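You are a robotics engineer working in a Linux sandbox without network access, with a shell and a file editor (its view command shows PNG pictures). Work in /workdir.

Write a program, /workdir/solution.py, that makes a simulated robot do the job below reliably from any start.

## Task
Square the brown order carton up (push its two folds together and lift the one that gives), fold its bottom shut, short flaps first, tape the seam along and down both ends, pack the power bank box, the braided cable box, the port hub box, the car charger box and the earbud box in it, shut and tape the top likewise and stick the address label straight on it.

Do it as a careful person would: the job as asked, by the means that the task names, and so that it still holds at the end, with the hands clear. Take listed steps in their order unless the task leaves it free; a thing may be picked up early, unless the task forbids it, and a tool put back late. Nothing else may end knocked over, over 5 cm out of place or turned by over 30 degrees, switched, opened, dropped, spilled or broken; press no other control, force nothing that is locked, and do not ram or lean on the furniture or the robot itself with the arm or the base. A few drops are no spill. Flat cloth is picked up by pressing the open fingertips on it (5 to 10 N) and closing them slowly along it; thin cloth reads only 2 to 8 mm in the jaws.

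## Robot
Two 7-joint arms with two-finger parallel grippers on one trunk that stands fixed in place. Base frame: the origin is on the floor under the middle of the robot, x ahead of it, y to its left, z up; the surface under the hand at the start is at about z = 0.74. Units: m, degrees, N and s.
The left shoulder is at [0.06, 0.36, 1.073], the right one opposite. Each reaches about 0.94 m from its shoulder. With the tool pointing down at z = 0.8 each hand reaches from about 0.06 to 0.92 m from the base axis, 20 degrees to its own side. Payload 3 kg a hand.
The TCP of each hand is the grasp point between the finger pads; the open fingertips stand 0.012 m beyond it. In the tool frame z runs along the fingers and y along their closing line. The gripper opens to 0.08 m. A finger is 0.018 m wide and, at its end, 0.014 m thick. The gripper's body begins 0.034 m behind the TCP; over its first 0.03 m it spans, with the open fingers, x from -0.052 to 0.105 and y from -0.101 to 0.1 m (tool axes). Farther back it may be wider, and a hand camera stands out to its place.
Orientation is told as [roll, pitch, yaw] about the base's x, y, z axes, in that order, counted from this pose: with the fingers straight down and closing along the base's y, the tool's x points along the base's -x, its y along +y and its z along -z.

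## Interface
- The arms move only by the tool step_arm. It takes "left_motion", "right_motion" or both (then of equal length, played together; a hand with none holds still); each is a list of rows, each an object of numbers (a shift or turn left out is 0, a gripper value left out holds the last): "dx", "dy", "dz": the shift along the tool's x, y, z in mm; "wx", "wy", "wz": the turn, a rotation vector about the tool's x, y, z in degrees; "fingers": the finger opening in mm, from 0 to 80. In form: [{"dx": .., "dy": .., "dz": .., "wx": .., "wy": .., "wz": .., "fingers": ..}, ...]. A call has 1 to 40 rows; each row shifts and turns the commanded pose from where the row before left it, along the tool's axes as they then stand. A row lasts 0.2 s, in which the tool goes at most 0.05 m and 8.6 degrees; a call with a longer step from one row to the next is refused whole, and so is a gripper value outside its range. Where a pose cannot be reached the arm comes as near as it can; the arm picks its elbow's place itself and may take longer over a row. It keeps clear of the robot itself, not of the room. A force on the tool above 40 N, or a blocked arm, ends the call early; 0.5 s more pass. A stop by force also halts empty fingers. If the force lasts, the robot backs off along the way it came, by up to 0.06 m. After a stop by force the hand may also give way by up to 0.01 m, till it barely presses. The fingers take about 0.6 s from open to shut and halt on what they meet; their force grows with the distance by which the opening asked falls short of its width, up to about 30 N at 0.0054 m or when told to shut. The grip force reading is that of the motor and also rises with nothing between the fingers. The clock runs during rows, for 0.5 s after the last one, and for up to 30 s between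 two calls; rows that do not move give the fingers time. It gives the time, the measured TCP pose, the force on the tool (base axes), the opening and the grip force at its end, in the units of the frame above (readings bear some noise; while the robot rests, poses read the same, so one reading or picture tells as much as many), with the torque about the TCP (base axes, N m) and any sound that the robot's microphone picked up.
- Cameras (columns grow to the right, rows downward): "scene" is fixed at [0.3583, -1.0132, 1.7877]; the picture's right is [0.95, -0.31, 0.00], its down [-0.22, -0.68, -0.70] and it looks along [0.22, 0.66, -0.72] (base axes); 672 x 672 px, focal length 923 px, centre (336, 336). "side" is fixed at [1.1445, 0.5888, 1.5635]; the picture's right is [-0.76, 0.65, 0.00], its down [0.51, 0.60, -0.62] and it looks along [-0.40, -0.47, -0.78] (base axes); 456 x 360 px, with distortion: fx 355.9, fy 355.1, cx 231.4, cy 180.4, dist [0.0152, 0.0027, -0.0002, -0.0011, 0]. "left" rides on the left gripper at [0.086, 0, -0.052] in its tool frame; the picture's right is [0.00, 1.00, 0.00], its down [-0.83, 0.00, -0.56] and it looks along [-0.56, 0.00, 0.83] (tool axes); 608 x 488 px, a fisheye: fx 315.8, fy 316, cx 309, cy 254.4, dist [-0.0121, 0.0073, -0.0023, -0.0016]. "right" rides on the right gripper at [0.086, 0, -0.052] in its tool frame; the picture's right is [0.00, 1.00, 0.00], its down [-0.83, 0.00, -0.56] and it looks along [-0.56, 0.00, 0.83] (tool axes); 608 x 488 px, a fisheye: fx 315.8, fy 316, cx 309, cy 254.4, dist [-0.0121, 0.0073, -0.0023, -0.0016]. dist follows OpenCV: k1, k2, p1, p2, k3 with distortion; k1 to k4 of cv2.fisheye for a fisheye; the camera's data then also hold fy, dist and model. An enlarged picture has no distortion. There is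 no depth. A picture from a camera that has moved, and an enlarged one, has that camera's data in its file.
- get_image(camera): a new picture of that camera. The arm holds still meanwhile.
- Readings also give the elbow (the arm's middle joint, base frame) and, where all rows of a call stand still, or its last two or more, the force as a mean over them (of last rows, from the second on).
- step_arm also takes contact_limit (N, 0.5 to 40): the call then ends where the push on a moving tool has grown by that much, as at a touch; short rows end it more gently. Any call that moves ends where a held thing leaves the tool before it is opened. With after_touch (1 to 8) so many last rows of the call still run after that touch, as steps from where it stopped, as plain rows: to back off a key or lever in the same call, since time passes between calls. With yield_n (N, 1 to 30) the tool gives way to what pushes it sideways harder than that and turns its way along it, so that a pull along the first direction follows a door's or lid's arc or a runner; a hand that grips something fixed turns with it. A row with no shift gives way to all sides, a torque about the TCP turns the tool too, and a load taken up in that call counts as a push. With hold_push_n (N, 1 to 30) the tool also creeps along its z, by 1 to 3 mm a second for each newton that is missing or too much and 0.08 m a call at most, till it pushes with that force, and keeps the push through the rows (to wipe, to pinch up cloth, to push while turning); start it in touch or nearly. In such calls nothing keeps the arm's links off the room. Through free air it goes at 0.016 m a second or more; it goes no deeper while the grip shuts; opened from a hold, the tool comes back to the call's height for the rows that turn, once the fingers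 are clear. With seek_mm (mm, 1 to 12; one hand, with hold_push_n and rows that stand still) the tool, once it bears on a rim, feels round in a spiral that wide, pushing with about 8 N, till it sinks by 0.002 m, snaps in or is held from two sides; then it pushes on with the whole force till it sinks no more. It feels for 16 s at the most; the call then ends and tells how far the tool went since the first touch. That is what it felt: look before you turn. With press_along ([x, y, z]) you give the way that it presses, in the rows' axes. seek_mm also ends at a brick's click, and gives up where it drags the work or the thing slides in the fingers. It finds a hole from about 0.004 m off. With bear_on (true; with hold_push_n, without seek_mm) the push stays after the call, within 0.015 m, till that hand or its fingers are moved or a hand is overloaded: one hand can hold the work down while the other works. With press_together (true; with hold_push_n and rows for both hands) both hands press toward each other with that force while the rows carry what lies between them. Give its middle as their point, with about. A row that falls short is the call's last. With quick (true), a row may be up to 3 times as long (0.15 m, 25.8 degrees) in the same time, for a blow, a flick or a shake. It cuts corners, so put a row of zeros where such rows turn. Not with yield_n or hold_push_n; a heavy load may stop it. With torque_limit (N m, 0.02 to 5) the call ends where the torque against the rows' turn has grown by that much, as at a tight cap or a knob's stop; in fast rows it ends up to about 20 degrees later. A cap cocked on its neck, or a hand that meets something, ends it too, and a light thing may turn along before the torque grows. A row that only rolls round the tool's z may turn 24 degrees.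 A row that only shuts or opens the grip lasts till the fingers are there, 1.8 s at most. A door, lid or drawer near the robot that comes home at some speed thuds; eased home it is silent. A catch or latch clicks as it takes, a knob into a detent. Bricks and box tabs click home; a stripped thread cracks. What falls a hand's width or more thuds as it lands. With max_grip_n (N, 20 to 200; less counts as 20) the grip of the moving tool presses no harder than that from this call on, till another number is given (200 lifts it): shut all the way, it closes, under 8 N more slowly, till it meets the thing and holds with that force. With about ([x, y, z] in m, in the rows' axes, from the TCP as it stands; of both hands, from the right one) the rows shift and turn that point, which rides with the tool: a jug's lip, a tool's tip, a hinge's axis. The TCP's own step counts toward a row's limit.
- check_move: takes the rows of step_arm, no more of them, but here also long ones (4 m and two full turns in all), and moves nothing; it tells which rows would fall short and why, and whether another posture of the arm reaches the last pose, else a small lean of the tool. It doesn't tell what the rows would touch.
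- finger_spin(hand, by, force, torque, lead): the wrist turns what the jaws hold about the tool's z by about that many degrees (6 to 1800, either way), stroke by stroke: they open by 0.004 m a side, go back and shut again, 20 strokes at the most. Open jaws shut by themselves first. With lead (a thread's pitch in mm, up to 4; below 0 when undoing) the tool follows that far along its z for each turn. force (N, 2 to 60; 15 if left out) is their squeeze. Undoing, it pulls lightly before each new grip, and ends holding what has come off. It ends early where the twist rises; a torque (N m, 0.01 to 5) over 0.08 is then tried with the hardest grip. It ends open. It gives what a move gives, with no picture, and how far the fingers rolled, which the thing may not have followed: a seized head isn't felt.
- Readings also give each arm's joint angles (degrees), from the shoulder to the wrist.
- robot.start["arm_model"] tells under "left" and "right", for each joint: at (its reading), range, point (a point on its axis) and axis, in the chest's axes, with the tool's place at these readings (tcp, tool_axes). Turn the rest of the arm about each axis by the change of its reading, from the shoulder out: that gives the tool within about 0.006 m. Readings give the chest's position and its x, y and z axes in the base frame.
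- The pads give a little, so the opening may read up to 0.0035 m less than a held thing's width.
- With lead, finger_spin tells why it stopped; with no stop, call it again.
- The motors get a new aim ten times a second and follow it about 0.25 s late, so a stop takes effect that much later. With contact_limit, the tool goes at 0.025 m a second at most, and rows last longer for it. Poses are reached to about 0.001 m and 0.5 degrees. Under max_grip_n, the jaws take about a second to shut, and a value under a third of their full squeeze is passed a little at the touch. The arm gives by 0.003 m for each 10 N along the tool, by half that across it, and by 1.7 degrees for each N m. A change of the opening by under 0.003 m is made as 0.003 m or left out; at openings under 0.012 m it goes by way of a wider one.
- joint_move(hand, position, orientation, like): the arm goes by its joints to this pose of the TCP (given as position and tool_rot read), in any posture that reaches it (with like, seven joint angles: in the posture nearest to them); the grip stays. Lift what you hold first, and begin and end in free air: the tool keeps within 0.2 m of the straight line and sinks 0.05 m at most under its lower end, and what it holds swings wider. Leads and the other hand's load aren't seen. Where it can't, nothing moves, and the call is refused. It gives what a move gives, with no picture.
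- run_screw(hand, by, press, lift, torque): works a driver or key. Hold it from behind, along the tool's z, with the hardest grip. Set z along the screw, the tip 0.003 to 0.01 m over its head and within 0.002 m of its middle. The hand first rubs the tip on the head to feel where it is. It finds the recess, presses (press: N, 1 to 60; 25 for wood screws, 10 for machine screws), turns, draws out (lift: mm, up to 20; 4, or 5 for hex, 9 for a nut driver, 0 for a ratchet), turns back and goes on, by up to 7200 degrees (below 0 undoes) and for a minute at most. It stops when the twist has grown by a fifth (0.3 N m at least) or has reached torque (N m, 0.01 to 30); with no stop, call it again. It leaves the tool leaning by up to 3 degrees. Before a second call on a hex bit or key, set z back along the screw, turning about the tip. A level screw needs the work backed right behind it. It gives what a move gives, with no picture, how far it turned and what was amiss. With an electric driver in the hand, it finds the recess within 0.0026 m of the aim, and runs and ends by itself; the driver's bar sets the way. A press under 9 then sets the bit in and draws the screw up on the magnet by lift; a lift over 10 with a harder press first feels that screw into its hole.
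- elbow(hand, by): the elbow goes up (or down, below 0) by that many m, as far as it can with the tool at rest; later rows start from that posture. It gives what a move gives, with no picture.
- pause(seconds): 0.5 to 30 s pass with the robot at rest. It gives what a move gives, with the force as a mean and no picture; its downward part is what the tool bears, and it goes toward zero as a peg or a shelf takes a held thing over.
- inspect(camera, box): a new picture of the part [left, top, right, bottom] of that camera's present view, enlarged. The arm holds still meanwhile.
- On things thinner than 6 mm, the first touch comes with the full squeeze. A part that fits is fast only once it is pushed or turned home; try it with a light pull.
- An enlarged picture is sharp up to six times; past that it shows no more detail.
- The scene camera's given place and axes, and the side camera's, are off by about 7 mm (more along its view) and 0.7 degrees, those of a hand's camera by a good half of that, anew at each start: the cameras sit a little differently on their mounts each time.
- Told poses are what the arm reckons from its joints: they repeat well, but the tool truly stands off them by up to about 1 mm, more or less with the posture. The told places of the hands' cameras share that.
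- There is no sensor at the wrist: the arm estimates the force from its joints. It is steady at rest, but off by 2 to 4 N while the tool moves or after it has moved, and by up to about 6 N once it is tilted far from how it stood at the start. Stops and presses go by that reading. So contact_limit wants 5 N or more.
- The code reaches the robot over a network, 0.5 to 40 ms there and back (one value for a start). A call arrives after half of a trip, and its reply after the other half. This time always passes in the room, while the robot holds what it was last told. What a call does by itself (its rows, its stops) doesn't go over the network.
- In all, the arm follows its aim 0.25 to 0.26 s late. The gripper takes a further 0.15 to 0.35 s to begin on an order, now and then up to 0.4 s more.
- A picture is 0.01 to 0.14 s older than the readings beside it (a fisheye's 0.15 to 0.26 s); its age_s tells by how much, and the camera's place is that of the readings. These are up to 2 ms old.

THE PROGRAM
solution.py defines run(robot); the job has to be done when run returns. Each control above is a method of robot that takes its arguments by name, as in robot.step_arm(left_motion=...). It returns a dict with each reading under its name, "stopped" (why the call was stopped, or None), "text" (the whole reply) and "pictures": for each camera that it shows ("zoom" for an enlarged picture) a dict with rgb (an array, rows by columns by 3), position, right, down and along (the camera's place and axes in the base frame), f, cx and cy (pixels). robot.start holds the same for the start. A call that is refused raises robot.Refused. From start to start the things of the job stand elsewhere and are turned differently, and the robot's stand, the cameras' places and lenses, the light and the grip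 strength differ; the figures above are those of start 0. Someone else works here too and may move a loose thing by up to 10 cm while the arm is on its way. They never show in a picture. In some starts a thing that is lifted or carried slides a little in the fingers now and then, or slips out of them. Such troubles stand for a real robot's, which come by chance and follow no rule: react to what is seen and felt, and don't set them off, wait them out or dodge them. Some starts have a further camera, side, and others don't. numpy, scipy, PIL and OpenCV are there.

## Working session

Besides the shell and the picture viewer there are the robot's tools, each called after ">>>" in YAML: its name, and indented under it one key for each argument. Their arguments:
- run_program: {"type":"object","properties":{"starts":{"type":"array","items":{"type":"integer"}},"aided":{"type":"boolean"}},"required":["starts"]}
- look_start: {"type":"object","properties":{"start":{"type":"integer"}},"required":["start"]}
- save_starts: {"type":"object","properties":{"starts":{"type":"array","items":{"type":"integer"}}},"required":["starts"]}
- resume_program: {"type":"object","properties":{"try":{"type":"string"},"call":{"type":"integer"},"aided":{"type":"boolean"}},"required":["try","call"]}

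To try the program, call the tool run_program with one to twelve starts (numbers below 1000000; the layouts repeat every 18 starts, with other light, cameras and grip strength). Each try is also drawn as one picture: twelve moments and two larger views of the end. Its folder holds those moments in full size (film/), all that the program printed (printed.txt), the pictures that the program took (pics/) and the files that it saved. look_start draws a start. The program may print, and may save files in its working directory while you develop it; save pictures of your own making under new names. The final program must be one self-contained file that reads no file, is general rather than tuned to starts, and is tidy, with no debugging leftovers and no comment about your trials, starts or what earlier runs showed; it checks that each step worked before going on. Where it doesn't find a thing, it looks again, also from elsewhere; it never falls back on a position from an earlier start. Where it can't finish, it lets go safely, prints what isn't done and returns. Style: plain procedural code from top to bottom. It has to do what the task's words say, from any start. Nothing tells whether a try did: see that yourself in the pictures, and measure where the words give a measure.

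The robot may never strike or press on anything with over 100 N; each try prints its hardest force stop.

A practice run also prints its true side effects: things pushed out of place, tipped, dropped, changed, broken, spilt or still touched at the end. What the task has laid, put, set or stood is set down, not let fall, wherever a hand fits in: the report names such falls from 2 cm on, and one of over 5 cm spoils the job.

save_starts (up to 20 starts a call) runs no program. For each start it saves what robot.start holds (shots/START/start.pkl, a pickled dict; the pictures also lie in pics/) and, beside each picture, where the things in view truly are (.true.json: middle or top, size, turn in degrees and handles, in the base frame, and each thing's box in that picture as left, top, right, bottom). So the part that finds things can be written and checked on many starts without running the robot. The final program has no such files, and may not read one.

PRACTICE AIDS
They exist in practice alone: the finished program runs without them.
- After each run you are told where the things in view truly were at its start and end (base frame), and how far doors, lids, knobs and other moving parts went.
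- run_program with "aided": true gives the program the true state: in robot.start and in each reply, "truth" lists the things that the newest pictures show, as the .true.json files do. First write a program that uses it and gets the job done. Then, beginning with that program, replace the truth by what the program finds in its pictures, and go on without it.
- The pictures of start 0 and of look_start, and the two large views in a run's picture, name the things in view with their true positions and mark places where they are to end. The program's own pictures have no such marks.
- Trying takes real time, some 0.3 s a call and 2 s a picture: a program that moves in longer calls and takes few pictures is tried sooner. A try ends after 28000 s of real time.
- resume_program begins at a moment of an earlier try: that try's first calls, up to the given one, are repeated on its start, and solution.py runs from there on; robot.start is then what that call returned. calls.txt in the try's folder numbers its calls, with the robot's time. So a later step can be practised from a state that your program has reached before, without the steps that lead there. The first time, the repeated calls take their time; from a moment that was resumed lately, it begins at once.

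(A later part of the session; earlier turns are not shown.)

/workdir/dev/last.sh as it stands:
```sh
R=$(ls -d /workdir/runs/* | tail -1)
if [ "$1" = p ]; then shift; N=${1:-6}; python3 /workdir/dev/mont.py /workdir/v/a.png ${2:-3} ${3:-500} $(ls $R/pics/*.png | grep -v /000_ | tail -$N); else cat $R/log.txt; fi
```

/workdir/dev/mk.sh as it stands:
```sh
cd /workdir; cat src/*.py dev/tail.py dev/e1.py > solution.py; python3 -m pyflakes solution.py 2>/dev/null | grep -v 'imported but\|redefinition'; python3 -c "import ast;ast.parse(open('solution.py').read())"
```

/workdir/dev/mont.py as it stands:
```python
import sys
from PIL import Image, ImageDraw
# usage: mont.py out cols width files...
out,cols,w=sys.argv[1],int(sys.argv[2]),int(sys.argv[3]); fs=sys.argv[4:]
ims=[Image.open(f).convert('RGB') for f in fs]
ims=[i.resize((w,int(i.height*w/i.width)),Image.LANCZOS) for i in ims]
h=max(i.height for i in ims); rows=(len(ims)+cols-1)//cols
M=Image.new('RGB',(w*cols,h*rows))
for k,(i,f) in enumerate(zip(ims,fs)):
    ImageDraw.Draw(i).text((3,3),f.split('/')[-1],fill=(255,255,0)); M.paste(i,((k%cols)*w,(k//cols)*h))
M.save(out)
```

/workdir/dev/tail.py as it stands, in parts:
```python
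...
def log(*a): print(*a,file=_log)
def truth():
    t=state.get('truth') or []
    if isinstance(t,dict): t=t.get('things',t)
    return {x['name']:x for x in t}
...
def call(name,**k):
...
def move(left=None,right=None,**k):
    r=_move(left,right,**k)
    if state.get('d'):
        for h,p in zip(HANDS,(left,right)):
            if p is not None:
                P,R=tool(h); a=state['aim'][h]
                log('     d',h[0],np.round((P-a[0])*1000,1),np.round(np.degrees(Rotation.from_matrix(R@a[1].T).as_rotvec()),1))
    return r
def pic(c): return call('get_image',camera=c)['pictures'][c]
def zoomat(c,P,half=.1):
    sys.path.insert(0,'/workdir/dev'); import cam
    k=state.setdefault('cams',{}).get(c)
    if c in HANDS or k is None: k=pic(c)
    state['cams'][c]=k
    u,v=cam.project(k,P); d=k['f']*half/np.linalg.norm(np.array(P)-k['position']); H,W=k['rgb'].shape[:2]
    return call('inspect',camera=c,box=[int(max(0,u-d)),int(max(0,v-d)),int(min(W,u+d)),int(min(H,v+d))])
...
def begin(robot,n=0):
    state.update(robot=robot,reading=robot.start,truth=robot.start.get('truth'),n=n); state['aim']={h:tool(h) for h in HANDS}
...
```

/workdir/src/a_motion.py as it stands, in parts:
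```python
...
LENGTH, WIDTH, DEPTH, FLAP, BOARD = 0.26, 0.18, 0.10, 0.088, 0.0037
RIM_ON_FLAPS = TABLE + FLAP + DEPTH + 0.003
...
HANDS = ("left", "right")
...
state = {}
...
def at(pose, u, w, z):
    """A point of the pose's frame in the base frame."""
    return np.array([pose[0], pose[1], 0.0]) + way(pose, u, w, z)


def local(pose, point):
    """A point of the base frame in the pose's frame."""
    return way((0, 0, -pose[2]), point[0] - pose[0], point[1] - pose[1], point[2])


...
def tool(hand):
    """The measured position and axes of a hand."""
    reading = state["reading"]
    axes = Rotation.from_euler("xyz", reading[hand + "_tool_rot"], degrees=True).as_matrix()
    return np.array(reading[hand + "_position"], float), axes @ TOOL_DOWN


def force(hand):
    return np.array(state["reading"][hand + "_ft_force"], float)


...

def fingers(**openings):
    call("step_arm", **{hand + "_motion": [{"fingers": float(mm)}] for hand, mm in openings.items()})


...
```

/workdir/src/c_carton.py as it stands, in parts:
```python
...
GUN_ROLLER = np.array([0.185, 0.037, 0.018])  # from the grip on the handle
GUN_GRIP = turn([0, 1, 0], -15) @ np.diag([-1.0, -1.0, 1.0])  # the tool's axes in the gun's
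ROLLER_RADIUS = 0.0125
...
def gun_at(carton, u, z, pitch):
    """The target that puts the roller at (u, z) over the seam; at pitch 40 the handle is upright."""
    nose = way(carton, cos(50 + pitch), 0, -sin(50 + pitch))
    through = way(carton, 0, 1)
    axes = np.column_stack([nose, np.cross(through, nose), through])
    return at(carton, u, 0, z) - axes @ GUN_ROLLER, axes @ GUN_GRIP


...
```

```bash
cd /workdir; sh dev/last.sh | sed 's/bB=.*I=/I=/'; sh dev/last.sh p 6 3 450
```

```text
--- 0.008 0
#54 g:460 t181 L(1,2,11)w79 R(-1,-1,-4)w22 I=[0.668, -0.033, 0.926] y-30.0
     roller [0.1581 0.0007 0.8798] F [-0.2 -1.  -4. ] M [-0.02  0.4  -0.08]
#55 g:460 t182 L(1,3,11)w79 R(2,-3,-4)w22 I=[0.668, -0.033, 0.926] y-30.0
     roller [ 0.1441 -0.0008  0.8781] F [ 2.7 -1.5 -3.8] M [ 0.02 -0.37 -0.35]
#56 g:460 t184 L(-0,4,11)w79 R(2,-2,-5)w22 I=[0.668, -0.033, 0.926] y-30.0
     roller [ 0.1428 -0.0014  0.9226] F [ 2.8 -1.1 -4.9] M [-0.08 -0.39 -0.31]
#57 g:460 t185 L(1,3,10)w79 R(-2,-1,-5)w22 I=[0.668, -0.033, 0.926] y-30.0
     roller [ 0.1584 -0.0003  0.9256] F [-0.9 -1.4 -4.8] M [ 0.07  0.27 -0.15]
--- 0.008 3
#58 g:460 t187 L(1,3,11)w79 R(-2,-2,-5)w22 I=[0.668, -0.033, 0.926] y-30.0
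     roller [ 0.1583 -0.0015  0.8793] F [-0.9 -2.5 -4.8] M [ 0.08  0.24 -0.19]
#59 g:460 t188 L(1,3,11)w79 R(2,-4,-3)w22 I=[0.668, -0.033, 0.926] y-30.0
     roller [ 0.1436 -0.0015  0.8781] F [ 3.8 -2.1 -3.3] M [ 0.08 -0.24 -0.34]
#60 main:465 t191 L(1,3,11)w79 I=[0.668, -0.033, 0.926] y-30.0
#61 g:460 t194 L(0,4,11)w79 R(2,-3,-5)w22 I=[0.668, -0.033, 0.926] y-30.0
     roller [ 0.143  -0.0017  0.9236] F [ 2.7 -1.5 -5. ] M [ 0.01 -0.38 -0.31]
#62 g:460 t194 L(1,2,11)w79 R(-2,-1,-3)w22 I=[0.668, -0.033, 0.926] y-30.0
     roller [ 0.1577 -0.0016  0.926 ] F [-1.3 -1.7 -3.3] M [-0.08  0.32 -0.3 ]
--- 0.012 0
#63 g:460 t196 L(1,3,11)w79 R(-1,-2,-5)w22 I=[0.668, -0.033, 0.926] y-30.0
     roller [ 0.1584 -0.0013  0.8801] F [-0.1 -1.8 -4.7] M [ 0.07  0.41 -0.19]
#64 g:460 t197 L(1,3,11)w79 R(2,-4,-5)w22 I=[0.668, -0.033, 0.926] y-30.0
     roller [ 0.1397 -0.0015  0.8778] F [ 4.  -2.8 -5. ] M [ 0.17 -0.37 -0.28]
#65 g:460 t199 L(0,3,11)w79 R(2,-3,-5)w22 I=[0.668, -0.033, 0.926] y-30.0
     roller [ 0.139  -0.0026  0.9244] F [ 3.3 -2.  -4.6] M [ 0.12 -0.27 -0.28]
#66 g:460 t200 L(1,3,11)w79 R(-2,-0,-4)w22 I=[0.668, -0.033, 0.926] y-30.0
     roller [ 0.1572 -0.0012  0.9261] F [-1.7 -1.4 -4.5] M [ 0.04  0.33 -0.27]
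--- 0.012 3
#67 g:460 t202 L(1,3,11)w79 R(-2,-1,-4)w22 I=[0.668, -0.033, 0.926] y-30.0
     roller [ 0.1571 -0.0019  0.8806] F [-1.  -1.9 -4.4] M [ 0.1   0.35 -0.28]
#68 g:460 t203 L(0,3,11)w79 R(2,-3,-6)w22 I=[0.668, -0.033, 0.926] y-30.0
     roller [ 0.1391 -0.002   0.8784] F [ 3.7 -1.4 -5.5] M [ 0.11 -0.43 -0.28]
#69 main:465 t206 L(0,3,11)w79 R(2,-3,-6)w22 I=[0.668, -0.033, 0.926] y-30.0
#70 g:460 t209 L(-0,3,11)w79 R(2,-3,-5)w22 I=[0.668, -0.033, 0.926] y-30.0
     roller [ 0.1383 -0.0023  0.9246] F [ 3.4 -1.1 -4.8] M [ 0.09 -0.51 -0.22]
#71 g:460 t210 L(0,3,11)w79 R(-2,-1,-4)w22 I=[0.668, -0.033, 0.926] y-30.0
     roller [ 0.1573 -0.0017  0.9265] F [-1.2 -1.7 -4.2] M [-0.08  0.37 -0.26]
--- 0.016 0
#72 g:460 t211 L(0,3,11)w79 R(-1,-1,-4)w22 I=[0.668, -0.033, 0.926] y-30.0
     roller [ 0.1575 -0.0017  0.8798] F [-0.6 -1.7 -3.5] M [-0.05  0.34 -0.05]
#73 g:460 t212 L(0,3,11)w79 R(4,-4,-3)w23 I=[0.668, -0.033, 0.926] y-30.0
     roller [ 0.1356 -0.0027  0.8788] F [ 5.1 -1.2 -3.3] M [ 0.1  -0.5  -0.23]
#74 g:460 t214 L(-0,3,10)w79 R(1,-2,-5)w23 I=[0.668, -0.033, 0.926] y-30.0
     roller [ 0.1341 -0.0026  0.9239] F [ 2.2 -0.9 -4.9] M [ 0.06 -0.25 -0.33]
#75 g:460 t215 L(-0,3,11)w79 R(-4,1,-4)w22 I=[0.668, -0.033, 0.926] y-30.0
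     roller [ 0.1571 -0.0021  0.9257] F [-3.7 -1.2 -3.8] M [-0.06  0.45 -0.31]
--- 0.016 3
#76 g:460 t217 L(0,2,11)w79 R(-1,-2,-4)w22 I=[0.668, -0.033, 0.926] y-30.0
     roller [ 0.1572 -0.0018  0.8802] F [ 0.3 -2.1 -4.1] M [-0.05  0.35 -0.07]
#77 g:460 t218 L(0,3,11)w79 R(3,-4,-6)w23 I=[0.668, -0.033, 0.926] y-30.0
     roller [ 0.1352 -0.003   0.8786] F [ 4.6 -2.4 -5.8] M [ 0.2  -0.52 -0.2 ]
#78 main:465 t222 L(-0,3,11)w79 R(3,-4,-6)w23 I=[0.668, -0.033, 0.926] y-30.0
#79 g:460 t224 L(-0,3,11)w79 R(2,-4,-5)w23 I=[0.668, -0.033, 0.926] y-30.0 ['heard: rip, rip']
     roller [ 0.1346 -0.0034  0.924 ] F [ 4.  -2.3 -5.4] M [ 0.04 -0.27 -0.22]
#80 g:460 t225 L(0,3,10)w79 R(-0,-2,-3)w22 I=[0.668, -0.033, 0.926] y-30.0
     roller [ 0.1342 -0.0025  0.9498] F [ 1.  -2.3 -3.4] M [ 0.03  0.33 -0.11]
#81 g:460 t227 L(1,2,9)w79 R(-2,-2,5)w22 I=[0.668, -0.033, 0.926] y-30.0 ['heard: rip']
     roller [ 0.117  -0.0009  0.9502] F [-0.3 -2.9  5.2] M [ 0.19  0.83 -0.25]
#82 g:460 t229 L(2,2,8)w79 R(0,-4,7)w22 I=[0.668, -0.033, 0.926] y-30.0 ['heard: rip']
     roller [ 0.0654 -0.0009  0.9502] F [ 1.9 -2.9  7.3] M [0.09 0.69 0.01]
#85 main:473 t233 L(-2,2,0)w80 R(-1,-2,7)w22 I=[0.668, -0.033, 0.926] y-30.0
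#86 main:474 t234 L(-2,4,12)w79 R(-1,-2,7)w22 I=[0.668, -0.033, 0.926] y-30.0
#87 g:460 t238 L(-2,4,12)w79 R(1,-2,8)w22 I=[0.668, -0.033, 0.926] y-30.0 ['heard: rip, rip, rip']
     roller [-0.0453 -0.0006  0.9501] F [ 1.8 -1.9  7.9] M [0.23 0.8  0.03]
#88 g:460 t242 L(-2,4,12)w79 R(1,-2,8)w22 I=[0.668, -0.033, 0.926] y-30.0 ['heard: rip, rip, rip, rip']
     roller [-0.1315 -0.001   0.948 ] F [ 1.6 -1.   7.9] M [ 0.34 -0.13 -0.1 ]
#89 g:460 t249 L(-2,5,13)w79 R(-2,-2,-3)w22 I=[0.668, -0.033, 0.926] y-30.0
     roller [-0.1543 -0.0036  0.9335] F [-0.5 -3.2 -2.9] M [-0.2   0.54 -0.15]
#90 g:460 t250 L(-2,4,13)w79 R(-4,-1,-3)w22 I=[0.668, -0.033, 0.926] y-30.0
     roller [-0.1481 -0.003   0.9303] F [-2.8 -2.6 -2.8] M [-0.13  0.65 -0.21]
#91 g:460 t251 L(1,3,12)w79 R(-7,3,-5)w22 I=[0.669, -0.033, 0.926] y-30.0 ['heard: rip']
     roller [-0.1454 -0.0022  0.9255] F [-7.6 -1.3 -4.8] M [ 0.11  1.16 -0.12]
#92 g:460 t253 L(1,2,12)w79 R(-5,1,-3)w22 I=[0.669, -0.033, 0.926] y-30.0 ['heard: rip']
     roller [-0.1442 -0.0026  0.8737] F [-4.9 -2.1 -2.9] M [-0.07  1.1   0.01]
#93 g:460 t255 L(0,3,12)w79 R(-2,-1,-4)w22 I=[0.669, -0.033, 0.926] y-30.0
     roller [-0.1429 -0.0024  0.8762] F [-1.8 -1.9 -3.7] M [-0.09  0.79 -0.25]
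#94 g:460 t257 L(1,3,12)w79 R(-5,-1,-5)w22 I=[0.669, -0.033, 0.926] y-30.0
     roller [-0.1423 -0.0031  0.8767] F [-3.5 -3.3 -5.4] M [ 0.1   0.84 -0.39]
#95 g:460 t258 L(1,3,12)w79 R(-6,1,-5)w22 I=[0.669, -0.033, 0.926] y-30.0 ['heard: snap']
     roller [-0.1448 -0.0018  0.8769] F [-5.5 -1.7 -4.9] M [ 0.21  0.98 -0.24]
#96 g:460 t259 L(3,1,11)w79 R(-11,4,2)w23 I=[0.67, -0.034, 0.926] y-30.0
     roller [-0.1482 -0.0005  0.8781] F [-11.1  -2.    1.5] M [-0.01  1.24 -0.33]
#97 g:460 t260 L(3,1,11)w79 R(-10,4,4)w24 I=[0.67, -0.034, 0.926] y-30.0
     roller [-0.148   0.001   0.8801] F [-10.4  -2.    4. ] M [ 0.08  1.11 -0.19]
#98 g:460 t261 L(4,1,11)w79 R(-14,5,11)w24 I=[0.671, -0.034, 0.926] y-30.0
     roller [-0.1494  0.0022  0.8829] F [-14.4  -2.8  11.3] M [-0.04  1.18 -0.24]
#102 g:460 t263 L(4,1,11)w79 R(-10,4,6)w24 I=[0.671, -0.034, 0.926] y-30.0
     roller [-0.1602  0.0005  0.8711] F [-10.5  -1.6   6.2] M [-0.03  0.78 -0.29]
#103 g:460 t265 L(3,2,11)w79 R(-1,-2,-4)w23 I=[0.671, -0.034, 0.926] y-30.0
     roller [-0.1773 -0.0032  0.8559] F [ 0.3 -2.3 -4.1] M [-0.05  0.55 -0.01]
```

View /workdir/v/a.png

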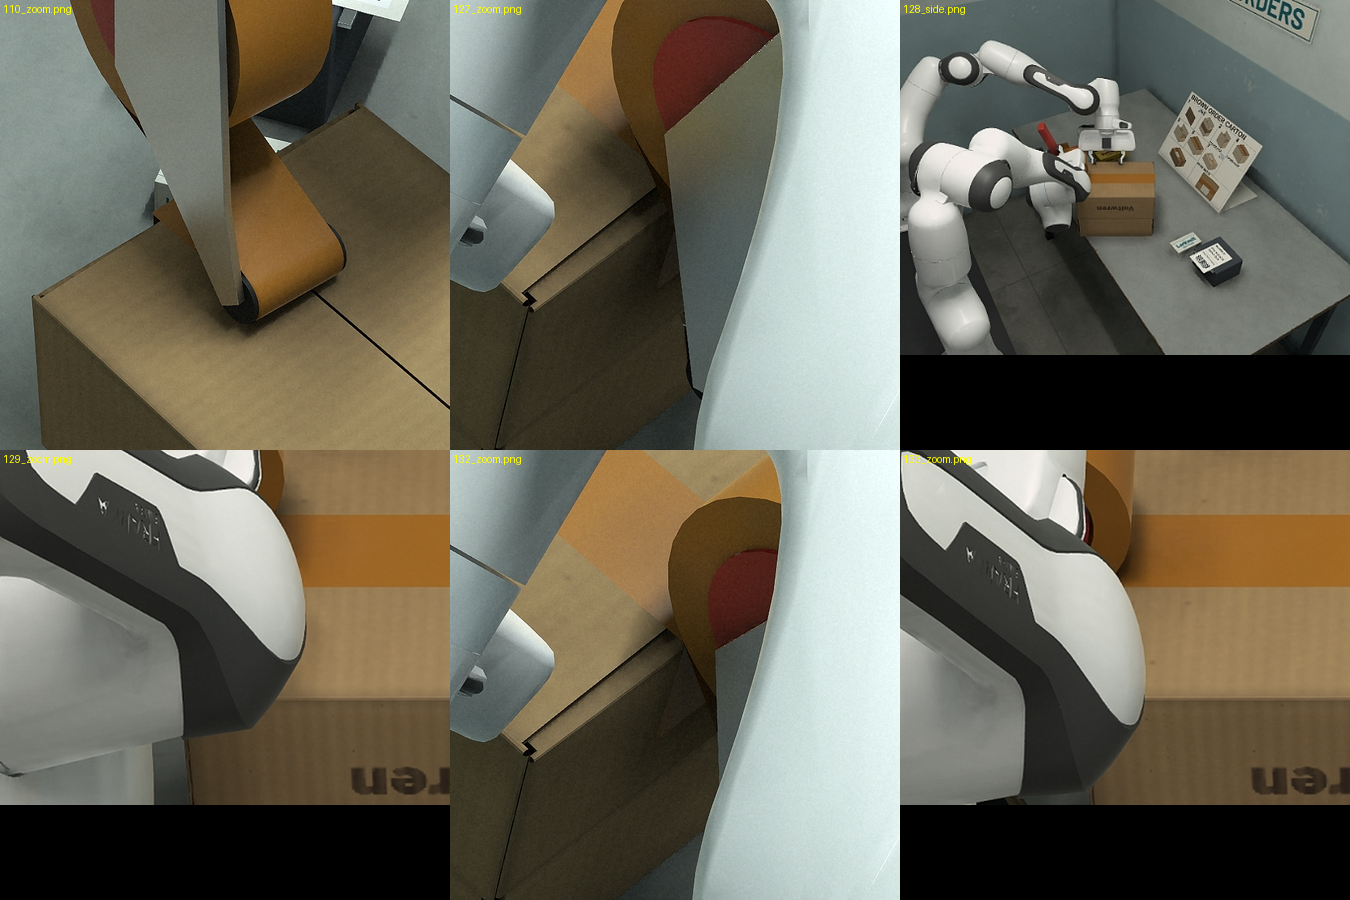

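```bash
cd /workdir; cat > dev/e1.py <<'E'
def fr(c):
    r=state['reading']; p,R=tool('right'); Rg=R@GUN_GRIP.T; o=np.array([*c[:2],0])
    log(f"     roller {local(c,p+Rg@GUN_ROLLER)} F {np.round(local(c,force('right')+o),1)} M {np.round(local(c,np.array(r['right_moment'])+o),2)}")
def main(robot):
    begin(robot,53); state['q']=0; state['d']=0; rim=RIM_ON_FLAPS
    c=carton=np.array([.668,-.033,-30]); top, end = rim + 0.004, LENGTH / 2 + 0.004; R=ROLLER_RADIUS
    def g(*pts,**k):
        move(right=[gun_at(c,*p) for p in pts],**{'step':.006,'angle':3,**k}); return 'heard: rip' in state['reading']['text']
    g((end+.03,top+.03,45),(.115,top+.02,45),step=.03); call('pause',seconds=1); fr(c)
    for z in np.arange(.013,.005,-.0007):
      for dwell in (0,6):
        log('---',z,dwell)
        g((.115,top+z+.004,45),(.115,top+z,45),step=.02)
        if dwell: call('pause',seconds=dwell); fr(c)
        if g((.09,top+z,45)): break
        g((.09,top+.02,45),(.115,top+.02,45),step=.03)
      else: continue
      break
    fr(c)
    g((.0,top+z,45))
    g((.0,top+.05,45)); zoomat('scene',at(c,.06,0,top),.1); zoomat('side',at(c,.06,0,top),.1)
    log([k for k in truth()])
E
sh dev/mk.sh
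```

```text
(no output)
```

>>> resume_program:
  try: "048_start11"
  call: 53
  aided: true

```text
start 11: the program ran to its end; ended at 351 s after 92 calls; force stops 0; side effects: order carton back bottom is still touched; order carton front bottom is still touched; order gun is still touched; picture: runs/054_start11/film.png
truly, at the start (base frame, m): brown order carton middle [0.73, 0.09, 0.742], turned -90.0 degrees; power bank box middle [0.825, 0.285, 0.758], turned 1.0 degrees; brown order carton inside top [0.685, 0.09, 0.833], turned -90.0 degrees; braided cable box middle [0.83, 0.372, 0.753], turned -1.0 degrees; port hub box middle [0.81, -0.28, 0.754], turned 1.0 degrees; car charger box middle [0.68, 0.372, 0.758], turned -2.0 degrees; earbud box middle [0.685, 0.285, 0.759], turned 2.0 degrees; address label middle [0.815, -0.405, 0.815], turned -90.0 degrees; brown order carton left bottom flap middle [0.638, 0.13, 0.749], turned to 0.0 degrees (shut 90.0, open 0.0); brown order carton back bottom flap middle [0.634, -0.09, 0.752], turned to 0.0 degrees (shut 90.0, open 0.0); brown order carton right bottom flap middle [0.638, -0.13, 0.745], turned to -0.0 degrees (shut 90.0, open 0.0); brown order carton front bottom flap middle [0.634, 0.09, 0.742], turned to 0.0 degrees (shut 90.0, open 0.0); brown order carton back wall middle [0.73, -0.09, 0.752], turned to 178.0 degrees (shut 90.0, open 0.0); brown order carton left wall middle [0.73, 0.13, 0.749], turned to 2.0 degrees (shut 90.0, open 0.0); brown order carton back top flap middle [0.826, -0.09, 0.752], turned to 0.0 degrees (shut 90.0, open 0.0); red tape gun middle [0.646, -0.416, 0.769], turned 92.0 degrees
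truly, at the end (base frame, m): brown order carton middle [0.622, -0.113, 0.881], turned -30.0 degrees; power bank box middle [0.825, 0.285, 0.758], turned 1.0 degrees; brown order carton inside top [0.668, -0.033, 0.926], turned -30.0 degrees; braided cable box middle [0.83, 0.372, 0.753], turned -1.0 degrees; port hub box middle [0.81, -0.28, 0.754], turned 1.0 degrees; car charger box middle [0.68, 0.372, 0.758], turned -2.0 degrees; earbud box middle [0.685, 0.285, 0.759], turned 2.0 degrees; address label middle [0.815, -0.405, 0.815], turned -90.0 degrees; brown order carton left bottom flap middle [0.595, 0.008, 0.928], turned to 89.7 degrees (shut 90.0, open 0.0); red tape gun middle [0.722, -0.064, 1.128], turned 115.0 degrees; brown order carton left wall middle [0.557, 0.032, 0.881], turned to 88.4 degrees (shut 90.0, open 0.0); brown order carton front bottom flap middle [0.645, -0.073, 0.933], turned to 89.5 degrees (shut 90.0, open 0.0); brown order carton back bottom flap middle [0.696, 0.004, 0.933], turned to 89.3 degrees (shut 90.0, open 0.0); brown order carton back wall middle [0.719, 0.044, 0.881], turned to 91.6 degrees (shut 90.0, open 0.0); brown order carton left top flap middle [0.557, 0.032, 0.789], turned to 0.0 degrees (shut 90.0, open 0.0); brown order carton right bottom flap middle [0.745, -0.077, 0.928], turned to 89.7 degrees (shut 90.0, open 0.0)
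truly, parts that move: brown order carton left bottom flap turns from 90 (shut) to 0 (open) degrees: 0 at the start, 0 to 89.7 on the way, 89.7 at the end; brown order carton back bottom flap turns from 90 (shut) to 0 (open) degrees: 0 at the start, 0 to 89.6 on the way, 89.3 at the end; brown order carton right bottom flap turns from 90 (shut) to 0 (open) degrees: -0 at the start, -0 to 89.7 on the way, 89.7 at the end; brown order carton front bottom flap turns from 90 (shut) to 0 (open) degrees: 0 at the start, 0 to 90 on the way, 89.5 at the end; brown order carton back wall turns from 90 (shut) to 0 (open) degrees: 178 at the start, 91.6 to 178 on the way, 91.6 at the end; brown order carton left wall turns from 90 (shut) to 0 (open) degrees: 2 at the start, 2 to 88.4 on the way, 88.4 at the end; brown order carton back top flap turns from 90 (shut) to 0 (open) degrees: 0 at the start, 0 to 0 on the way, 0 at the end; brown order carton left top flap turns from 90 (shut) to 0 (open) degrees: 0 at the start, 0 to 0 on the way, 0 at the end
```

```bash
cd /workdir; sh dev/last.sh | sed 's/bB=.*y-3[0-9.]*//' | grep -v '^#.*w22 *$'; sh dev/last.sh p 4 4 450
```

```text
#55 main:461 t185 L(1,3,11)w79 
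     roller [0.1144 0.0001 0.9569] F [-1.3 -3.2 -4.8] M [-0.07  0.44 -0.27]
--- 0.013 0
--- 0.013 6
#60 main:466 t196 L(1,3,11)w79 
     roller [0.1149 0.0004 0.9508] F [-0.9 -2.4 -2.7] M [-0.09  0.5  -0.25]
--- 0.0123 0
--- 0.0123 6
#67 main:466 t209 L(1,2,11)w79 
     roller [0.115  0.001  0.9498] F [-1.5 -0.3 -4.8] M [ 0.11  0.43 -0.21]
--- 0.011600000000000001 0
--- 0.011600000000000001 6
#74 main:466 t222 L(1,2,11)w79 
     roller [0.1139 0.0006 0.9495] F [-2.9 -1.6 -3.3] M [-0.08  0.52 -0.33]
--- 0.010900000000000002 0
--- 0.010900000000000002 6
     roller [0.114  0.0005 0.9493] F [-2.1 -1.4 -5.7] M [ 0.17  0.48 -0.3 ]
--- 0.010200000000000002 0
--- 0.010200000000000002 6
#88 main:466 t249 L(1,2,11)w79 
     roller [0.1136 0.0006 0.9487] F [-1.7 -1.2 -5.1] M [ 0.08  0.39 -0.28]
--- 0.009500000000000003 0
--- 0.009500000000000003 6
#95 main:466 t262 L(0,2,11)w79 
     roller [0.113  0.0008 0.9487] F [-0.3 -1.5 -3.2] M [-0.06  0.44 -0.13]
--- 0.008800000000000004 0
--- 0.008800000000000004 6
#102 main:466 t275 L(0,2,11)w79 
     roller [0.1134 0.0015 0.9486] F [-0.1 -1.7 -4.6] M [0.11 0.5  0.  ]
--- 0.008100000000000005 0
--- 0.008100000000000005 6
#109 main:466 t288 L(0,1,11)w79 
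     roller [0.1128 0.0016 0.9479] F [-1.3 -1.6 -2.9] M [-0.    0.48 -0.13]
--- 0.0074000000000000055 0
--- 0.0074000000000000055 6
#116 main:466 t302 L(-0,1,10)w79 
     roller [0.1123 0.002  0.948 ] F [-1.4 -2.5 -4.1] M [-0.05  0.53 -0.14]
--- 0.006700000000000006 0
--- 0.006700000000000006 6
#123 main:466 t315 L(-0,1,9)w79 
     roller [0.112  0.002  0.9476] F [-1.  -2.3 -2.6] M [-0.02  0.41 -0.09]
--- 0.006000000000000007 0
--- 0.006000000000000007 6
#130 main:466 t328 L(0,-0,9)w79 
     roller [0.1117 0.0021 0.9471] F [ 0.1 -2.1 -2.4] M [ 0.07  0.47 -0.19]
--- 0.005300000000000008 0
--- 0.005300000000000008 6
#137 main:466 t342 L(-1,-1,9)w80 
     roller [0.1112 0.0019 0.9473] F [-1.5 -1.7 -0.6] M [-0.04  0.6  -0.21]
     roller [0.1114 0.0017 0.9617] F [ 0.1 -1.4 -3.7] M [ 0.03  0.47 -0.22]
['brown order carton', 'power bank box', 'brown order carton inside', 'braided cable box', 'port hub box', 'car charger box', 'earbud box', 'address label', 'brown order carton left bottom flap', 'red tape gun', 'brown order carton left wall', 'brown order carton front bottom flap', 'brown order carton back bottom flap', 'brown order carton back wall', 'brown order carton left top flap', 'brown order carton right bottom flap']
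```

View /workdir/v/a.png

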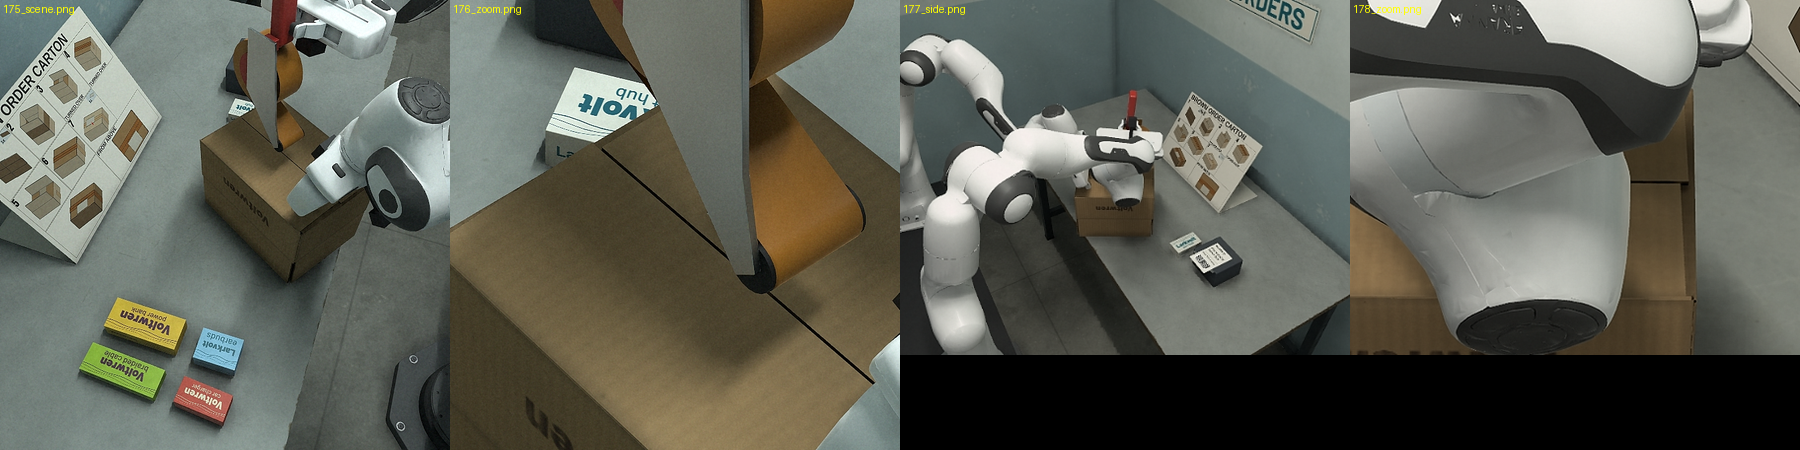

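```bash
cd /workdir; python3 - <<'E'
s=open('src/a_motion.py').read()
s=s.replace('''def fingers(**openings):''','''def settle(*hands):
    """Count further moves from where these hands truly are; for use in free air."""
    state["aim"].update({hand: tool(hand) for hand in hands or HANDS})


def fingers(**openings):''')
open('src/a_motion.py','w').write(s)
E
cat > dev/e1.py <<'E'
def fr(c):
    r=state['reading']; p,R=tool('right'); Rg=R@GUN_GRIP.T; o=np.array([*c[:2],0])
    log(f"     roller {local(c,p+Rg@GUN_ROLLER)} F {np.round(local(c,force('right')+o),1)} M {np.round(local(c,np.array(r['right_moment'])+o),2)} grip {r['right_gripper_force']}")
def main(robot):
    begin(robot,53); state['q']=0; state['d']=0; rim=RIM_ON_FLAPS
    c=carton=np.array([.668,-.033,-30]); top, end = rim + 0.004, LENGTH / 2 + 0.004; R=ROLLER_RADIUS
    def g(*pts,**k):
        move(right=[gun_at(c,*p) for p in pts],**{'step':.006,'angle':3,**k}); fr(c); return 'heard: rip' in state['reading']['text']
    g((end+.03,top+.03,45),(.125,top+.02,45),step=.03); settle('right')
    g((.125,top+.008,45))
    g((.115,top+.008,45))
    g((.115,top+.0135,45))
    g((.08,top+.0135,45))
    g((.08,top+.012,45))
    g((.045,top+.012,45))
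    g((.045,top+.06,45)); zoomat('scene',at(c,.1,0,top),.09); pic('left')
    g((.045,top+.06,15)); zoomat('scene',at(c,.1,0,top),.09); zoomat('side',at(c,.1,0,top),.09)
E
sh dev/mk.sh
```

```text
(no output)
```

>>> resume_program:
  try: "048_start11"
  call: 53
  aided: true

```text
start 11: the program ran to its end; ended at 197 s after 15 calls; force stops 0; side effects: order carton back bottom is still touched; order carton front bottom is still touched; order gun is still touched; picture: runs/055_start11/film.png
truly, at the start (base frame, m): brown order carton middle [0.73, 0.09, 0.742], turned -90.0 degrees; power bank box middle [0.825, 0.285, 0.758], turned 1.0 degrees; brown order carton inside top [0.685, 0.09, 0.833], turned -90.0 degrees; braided cable box middle [0.83, 0.372, 0.753], turned -1.0 degrees; port hub box middle [0.81, -0.28, 0.754], turned 1.0 degrees; car charger box middle [0.68, 0.372, 0.758], turned -2.0 degrees; earbud box middle [0.685, 0.285, 0.759], turned 2.0 degrees; address label middle [0.815, -0.405, 0.815], turned -90.0 degrees; brown order carton left bottom flap middle [0.638, 0.13, 0.749], turned to 0.0 degrees (shut 90.0, open 0.0); brown order carton back bottom flap middle [0.634, -0.09, 0.752], turned to 0.0 degrees (shut 90.0, open 0.0); brown order carton right bottom flap middle [0.638, -0.13, 0.745], turned to -0.0 degrees (shut 90.0, open 0.0); brown order carton front bottom flap middle [0.634, 0.09, 0.742], turned to 0.0 degrees (shut 90.0, open 0.0); brown order carton back wall middle [0.73, -0.09, 0.752], turned to 178.0 degrees (shut 90.0, open 0.0); brown order carton left wall middle [0.73, 0.13, 0.749], turned to 2.0 degrees (shut 90.0, open 0.0); brown order carton back top flap middle [0.826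, -0.09, 0.752], turned to 0.0 degrees (shut 90.0, open 0.0); red tape gun middle [0.646, -0.416, 0.769], turned 92.0 degrees
truly, at the end (base frame, m): brown order carton middle [0.622, -0.113, 0.881], turned -30.0 degrees; power bank box middle [0.825, 0.285, 0.758], turned 1.0 degrees; brown order carton inside top [0.668, -0.033, 0.926], turned -30.0 degrees; braided cable box middle [0.83, 0.372, 0.753], turned -1.0 degrees; port hub box middle [0.81, -0.28, 0.754], turned 1.0 degrees; car charger box middle [0.68, 0.372, 0.758], turned -2.0 degrees; earbud box middle [0.685, 0.285, 0.759], turned 2.0 degrees; address label middle [0.815, -0.405, 0.815], turned -90.0 degrees; brown order carton left bottom flap middle [0.595, 0.008, 0.928], turned to 89.7 degrees (shut 90.0, open 0.0); red tape gun middle [0.698, -0.052, 1.146], turned -22.0 degrees; brown order carton left wall middle [0.556, 0.032, 0.881], turned to 88.4 degrees (shut 90.0, open 0.0); brown order carton front bottom flap middle [0.645, -0.073, 0.932], turned to 90.0 degrees (shut 90.0, open 0.0); brown order carton back bottom flap middle [0.696, 0.004, 0.932], turned to 89.8 degrees (shut 90.0, open 0.0); brown order carton back wall middle [0.719, 0.044, 0.881], turned to 91.6 degrees (shut 90.0, open 0.0); brown order carton left top flap middle [0.557, 0.032, 0.789], turned to 0.0 degrees (shut 90.0, open 0.0); brown order carton right bottom flap middle [0.745, -0.077, 0.928], turned to 89.7 degrees (shut 90.0, open 0.0)
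truly, parts that move: brown order carton left bottom flap turns from 90 (shut) to 0 (open) degrees: 0 at the start, 0 to 90 on the way, 89.7 at the end; brown order carton back bottom flap turns from 90 (shut) to 0 (open) degrees: 0 at the start, 0 to 89.9 on the way, 89.8 at the end; brown order carton right bottom flap turns from 90 (shut) to 0 (open) degrees: -0 at the start, -0 to 90 on the way, 89.7 at the end; brown order carton front bottom flap turns from 90 (shut) to 0 (open) degrees: 0 at the start, 0 to 90.3 on the way, 90 at the end; brown order carton back wall turns from 90 (shut) to 0 (open) degrees: 178 at the start, 91.6 to 178 on the way, 91.6 at the end; brown order carton left wall turns from 90 (shut) to 0 (open) degrees: 2 at the start, 2 to 88.4 on the way, 88.4 at the end; brown order carton back top flap turns from 90 (shut) to 0 (open) degrees: 0 at the start, 0 to 0 on the way, 0 at the end; brown order carton left top flap turns from 90 (shut) to 0 (open) degrees: 0 at the start, 0 to 0 on the way, 0 at the end
```

```bash
cd /workdir; sh dev/last.sh | sed 's/bB=.*y-3[0-9.]*//' | grep -v '^#.*w22 *$'; sh dev/last.sh p 6 3 500
```

```text
     roller [0.1248 0.0004 0.9571] F [-0.9 -2.8 -4.6] M [-0.07  0.44 -0.25] grip 26.2
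#55 g:465 t184 L(2,2,9)w79 R(-1,-0,4)w22  ['heard: rip']
     roller [0.1252 0.0012 0.9464] F [-1.1 -1.   3.5] M [ 0.03  0.54 -0.27] grip 25.6
     roller [0.1138 0.0012 0.9465] F [-0.1 -1.   3.7] M [ 0.19  0.59 -0.12] grip 25.8
     roller [ 0.1153 -0.0006  0.9475] F [-0.8 -2.3 -4.9] M [ 0.1   0.36 -0.12] grip 25.9
     roller [0.08   0.0001 0.9482] F [-1.1 -1.5 -3.2] M [ 0.02  0.56 -0.19] grip 26.0
     roller [ 0.08   -0.0007  0.9472] F [-0.9 -1.4 -3.6] M [ 0.06  0.57 -0.2 ] grip 26.0
     roller [ 0.045  -0.0001  0.9471] F [-0.4 -0.8 -2.4] M [ 0.12  0.46 -0.21] grip 25.6
     roller [ 0.0457 -0.0009  0.9948] F [ 0.  -1.5 -3.2] M [-0.01  0.35 -0.18] grip 26.1
     roller [0.0457 0.0001 0.9946] F [-0.7 -3.3 -4.4] M [ 0.07  0.56 -0.15] grip 25.9
```

View /workdir/v/a.png

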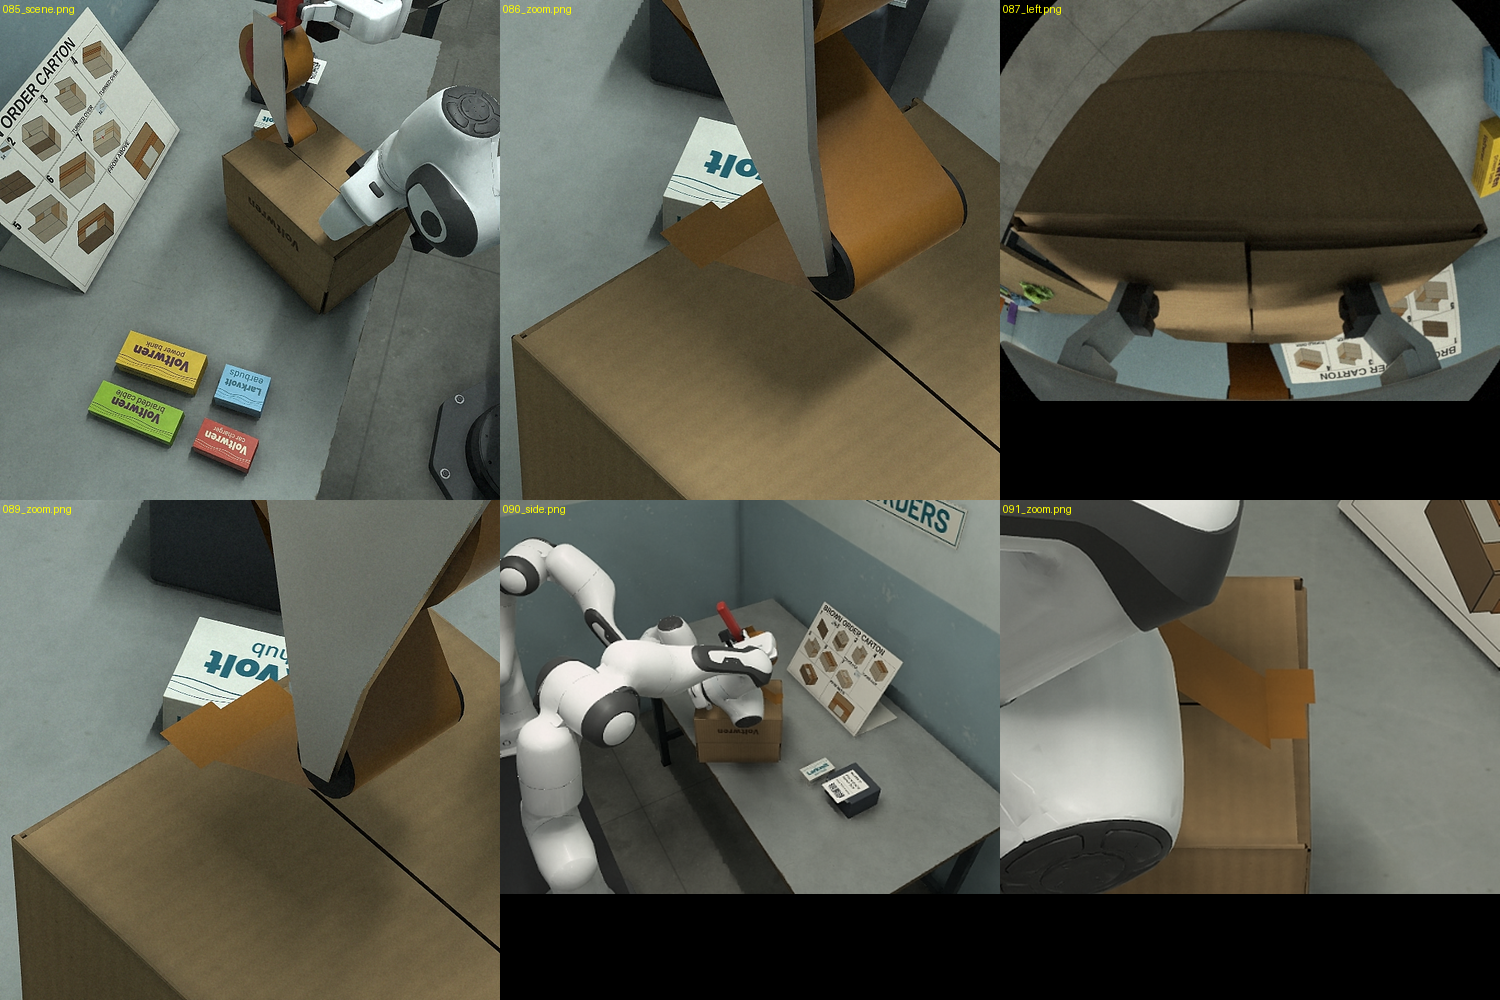

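```bash
cd /workdir; cat dev/kin.py; echo -----; cat dev/swv.py; echo ----; cat dev/reach.py; cat > dev/e1.py <<'E'
def main(robot):
    begin(robot)
    fingers(left=0,right=0); call('pause',seconds=1); r=state['reading']
    print('grip',r['left_gripper_force'],r['right_gripper_force'],r['left_width'],r['right_width'])
E
sh dev/mk.sh; grep -h "gripper_force" -r runs/0*/printed.txt | head -5; ls runs/055_start11
```

```text
import numpy as np, pickle
from scipy.spatial.transform import Rotation as Rot
ST=pickle.load(open('/workdir/shots/11/start.pkl','rb'))
CH=np.array(ST['chest position'])
def rodr(a,t):
    K=np.array([[0,-a[2],a[1]],[a[2],0,-a[0]],[-a[1],a[0],0]]); return np.eye(3)+np.sin(t)*K+(1-np.cos(t))*K@K
ARM={h:{k:np.array(v,float) for k,v in m.items()} for h,m in ST['arm_model'].items()}
for m in ARM.values(): m['axis']/=np.linalg.norm(m['axis'],axis=1)[:,None]
def fk(h,q):
    m=ARM[h]; R=np.eye(3); t=np.zeros(3); P=[];A=[]
    for i in range(7):
        P.append(R@m['point'][i]+t+CH); A.append(R@m['axis'][i])
        S=rodr(m['axis'][i],np.radians(q[i]-m['at'][i])); t=t+R@(m['point'][i]-S@m['point'][i]); R=R@S
    return R@m['tcp']+t+CH, R@m['tool_axes'].T, np.array(P), np.array(A)
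def ik(h,p,R,q0,it=60,center=.0,margin=3):
    m=ARM[h]; lo,hi=m['range'].T; q=np.array(q0,float)
    for k in range(it):
        x,S,P,A=fk(h,q); e=np.r_[p-x,.3*Rot.from_matrix(R@S.T).as_rotvec()]
        J=np.r_[np.cross(A,x-P).T,.3*A.T]
        free=np.ones(7,bool)
        for _ in range(3):
            Jf=J*free; Ji=Jf.T@np.linalg.inv(Jf@Jf.T+1e-4*np.eye(6)); d=Ji@e
            if center and k<it-10:
                z=-center*((2*q-lo-hi)/(hi-lo))**3*free; d=d+z-Ji@(Jf@z)
            n=q+np.degrees(d); bad=free&(((n<lo+margin)&(d<0)&(q<=lo+margin+1e-6))|((n>hi-margin)&(d>0)&(q>=hi-margin-1e-6)))
            if not bad.any(): break
            free&=~bad
        d*=min(1,.4/(abs(d).max()+1e-9)); q=np.clip(q+np.degrees(d),lo+margin,hi-margin)
        if np.linalg.norm(e)<2e-4 and not(center and k<it-10): break
    return q,np.linalg.norm(e)
def sols(h,p,R,n=20,seed=0):
    lo,hi=ARM[h]['range'].T; rg=np.random.default_rng(seed); out=[]
    for _ in range(n):
        q0=lo+(hi-lo)*(.15+.7*rg.random(7)); q0[0]*=.5; q0[2]*=.5; q0[1]=abs(q0[1])*.5
        q,e=ik(h,p,R,q0,60,.3)
        if e<1e-3 and all(abs(q-o).max()>25 for o in out): out.append(q)
    return sorted(out,key=lambda q:-np.minimum(q-lo,hi-q).min())
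-----
import sys; sys.path.insert(0,'/workdir/dev')
from reach import *; import kin
def swivel(h,q):
    x,S,P,A=kin.fk(h,q); s=SH[h]; w=x-.21*S[:,2]; e=P[3]-A[3]*((P[3]-s)@A[3]); d=(w-s)/np.linalg.norm(w-s)
    up=Z-d*d[2]; up/=np.linalg.norm(up); out=np.cross(d,up)*(1 if h=='right' else -1)
    return np.degrees(np.arctan2((e-s)@out,(e-s)@up))
def ikw(h,p,R,sw,q0):
    q=np.array(q0,float)
    for k in range(40):
        x,S,P,A=kin.fk(h,q); s0=swivel(h,q)
        e=np.r_[p-x,.3*Rot.from_matrix(R@S.T).as_rotvec(),.3*np.radians((sw-s0+180)%360-180)]
        g=np.array([(swivel(h,q+.1*np.eye(7)[i])-s0)/.1 for i in range(7)])
        J=np.r_[np.cross(A,x-P).T,.3*A.T,.3*g[None]]
        d=np.linalg.solve(J.T@J+1e-5*np.eye(7),J.T@e); d*=min(1,.4/(abs(d).max()+1e-9)); q=q+np.degrees(d)
        if np.linalg.norm(e)<3e-4: break
    return q,np.linalg.norm(e)
def wrap(q):
    q=(q+180)%360-180
    if q[6]>130: q[6]-=360
    return q
----
import sys; sys.path.insert(0,'/workdir/dev')
src=open('/workdir/dev/lib0.py').read().replace("_log=open('log.txt','a',buffering=1) if __name__!='__main__' else None","_log=None"); exec(src)
SH={'left':np.array([.06,.36,1.073]),'right':np.array([.06,-.36,1.073])}
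def reach(h,p,R):
    d=p-.21*R[:,2]-SH[h]; a=d@R[:,2]; r=np.linalg.norm(d-a*R[:,2]); return np.hypot(a,r-.088)
RO=np.array([.186,.032,.010]); FL=np.diag([-1.,-1,1])
def gun(roller,pitch,beta): R=gunR(pitch,beta); return roller-R@RO,R@FL
if __name__=='__main__':
    import kin
    print('fail',reach('right',np.array([.7729,-.1128,1.061]),rpy(14.6,-7.4,68.2)), reach('right',np.array([0.7688, -0.0891, 1.0313]),rpy(14.7, -3.5, 55.5)))
    for b in (45,55,65,75,90):
        F=Fr((.67,0),b); o=[]
        for t in (0,-10): o.append(reach('right',F.p(.165,.02,1.05),F.R((0,-1),(t,0))))
        o.append(reach('right',*short(F,1,50,.06,15)))
        o.append(reach('left',F.p(-.07,.085,1.05),F.R((-1,0))))
        o.append(reach('left',F.p(.028,0,.94),F.R((0,-1),(-16,30))))
        o.append(reach('left',F.p(.028,.02,1.04),F.R((0,-1),(-16,30))))
        g=[kin.sols('right',*gun(F.p(u,0,z),pi,b),n=10) for u,z,pi in((.15,.87,55),(.13,.95,20),(-.15,.87,-25))]
        print(b,np.round(o,3),[x[0].round().astype(int).tolist() if x else None for x in g])
dict_keys(['stopped', 'text', 't', 'left_position', 'left_tool_rot', 'left_ft_force', 'left_moment', 'left_width', 'left_gripper_force', 'left_joint angles', 'left_elbow', 'right_position', 'right_tool_rot', 'right_ft_force', 'right_moment', 'right_width', 'right_gripper_force', 'right_joint angles', 'right_elbow', "left joints allow a turn about the tool's z of", "right joints allow a turn about the tool's z of", 'chest position', 'chest axes', 'truth', 'pictures']) [] 0.6149623394012451
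calls.txt
film
film.png
log.txt
pics
printed.txt
solution.py
```

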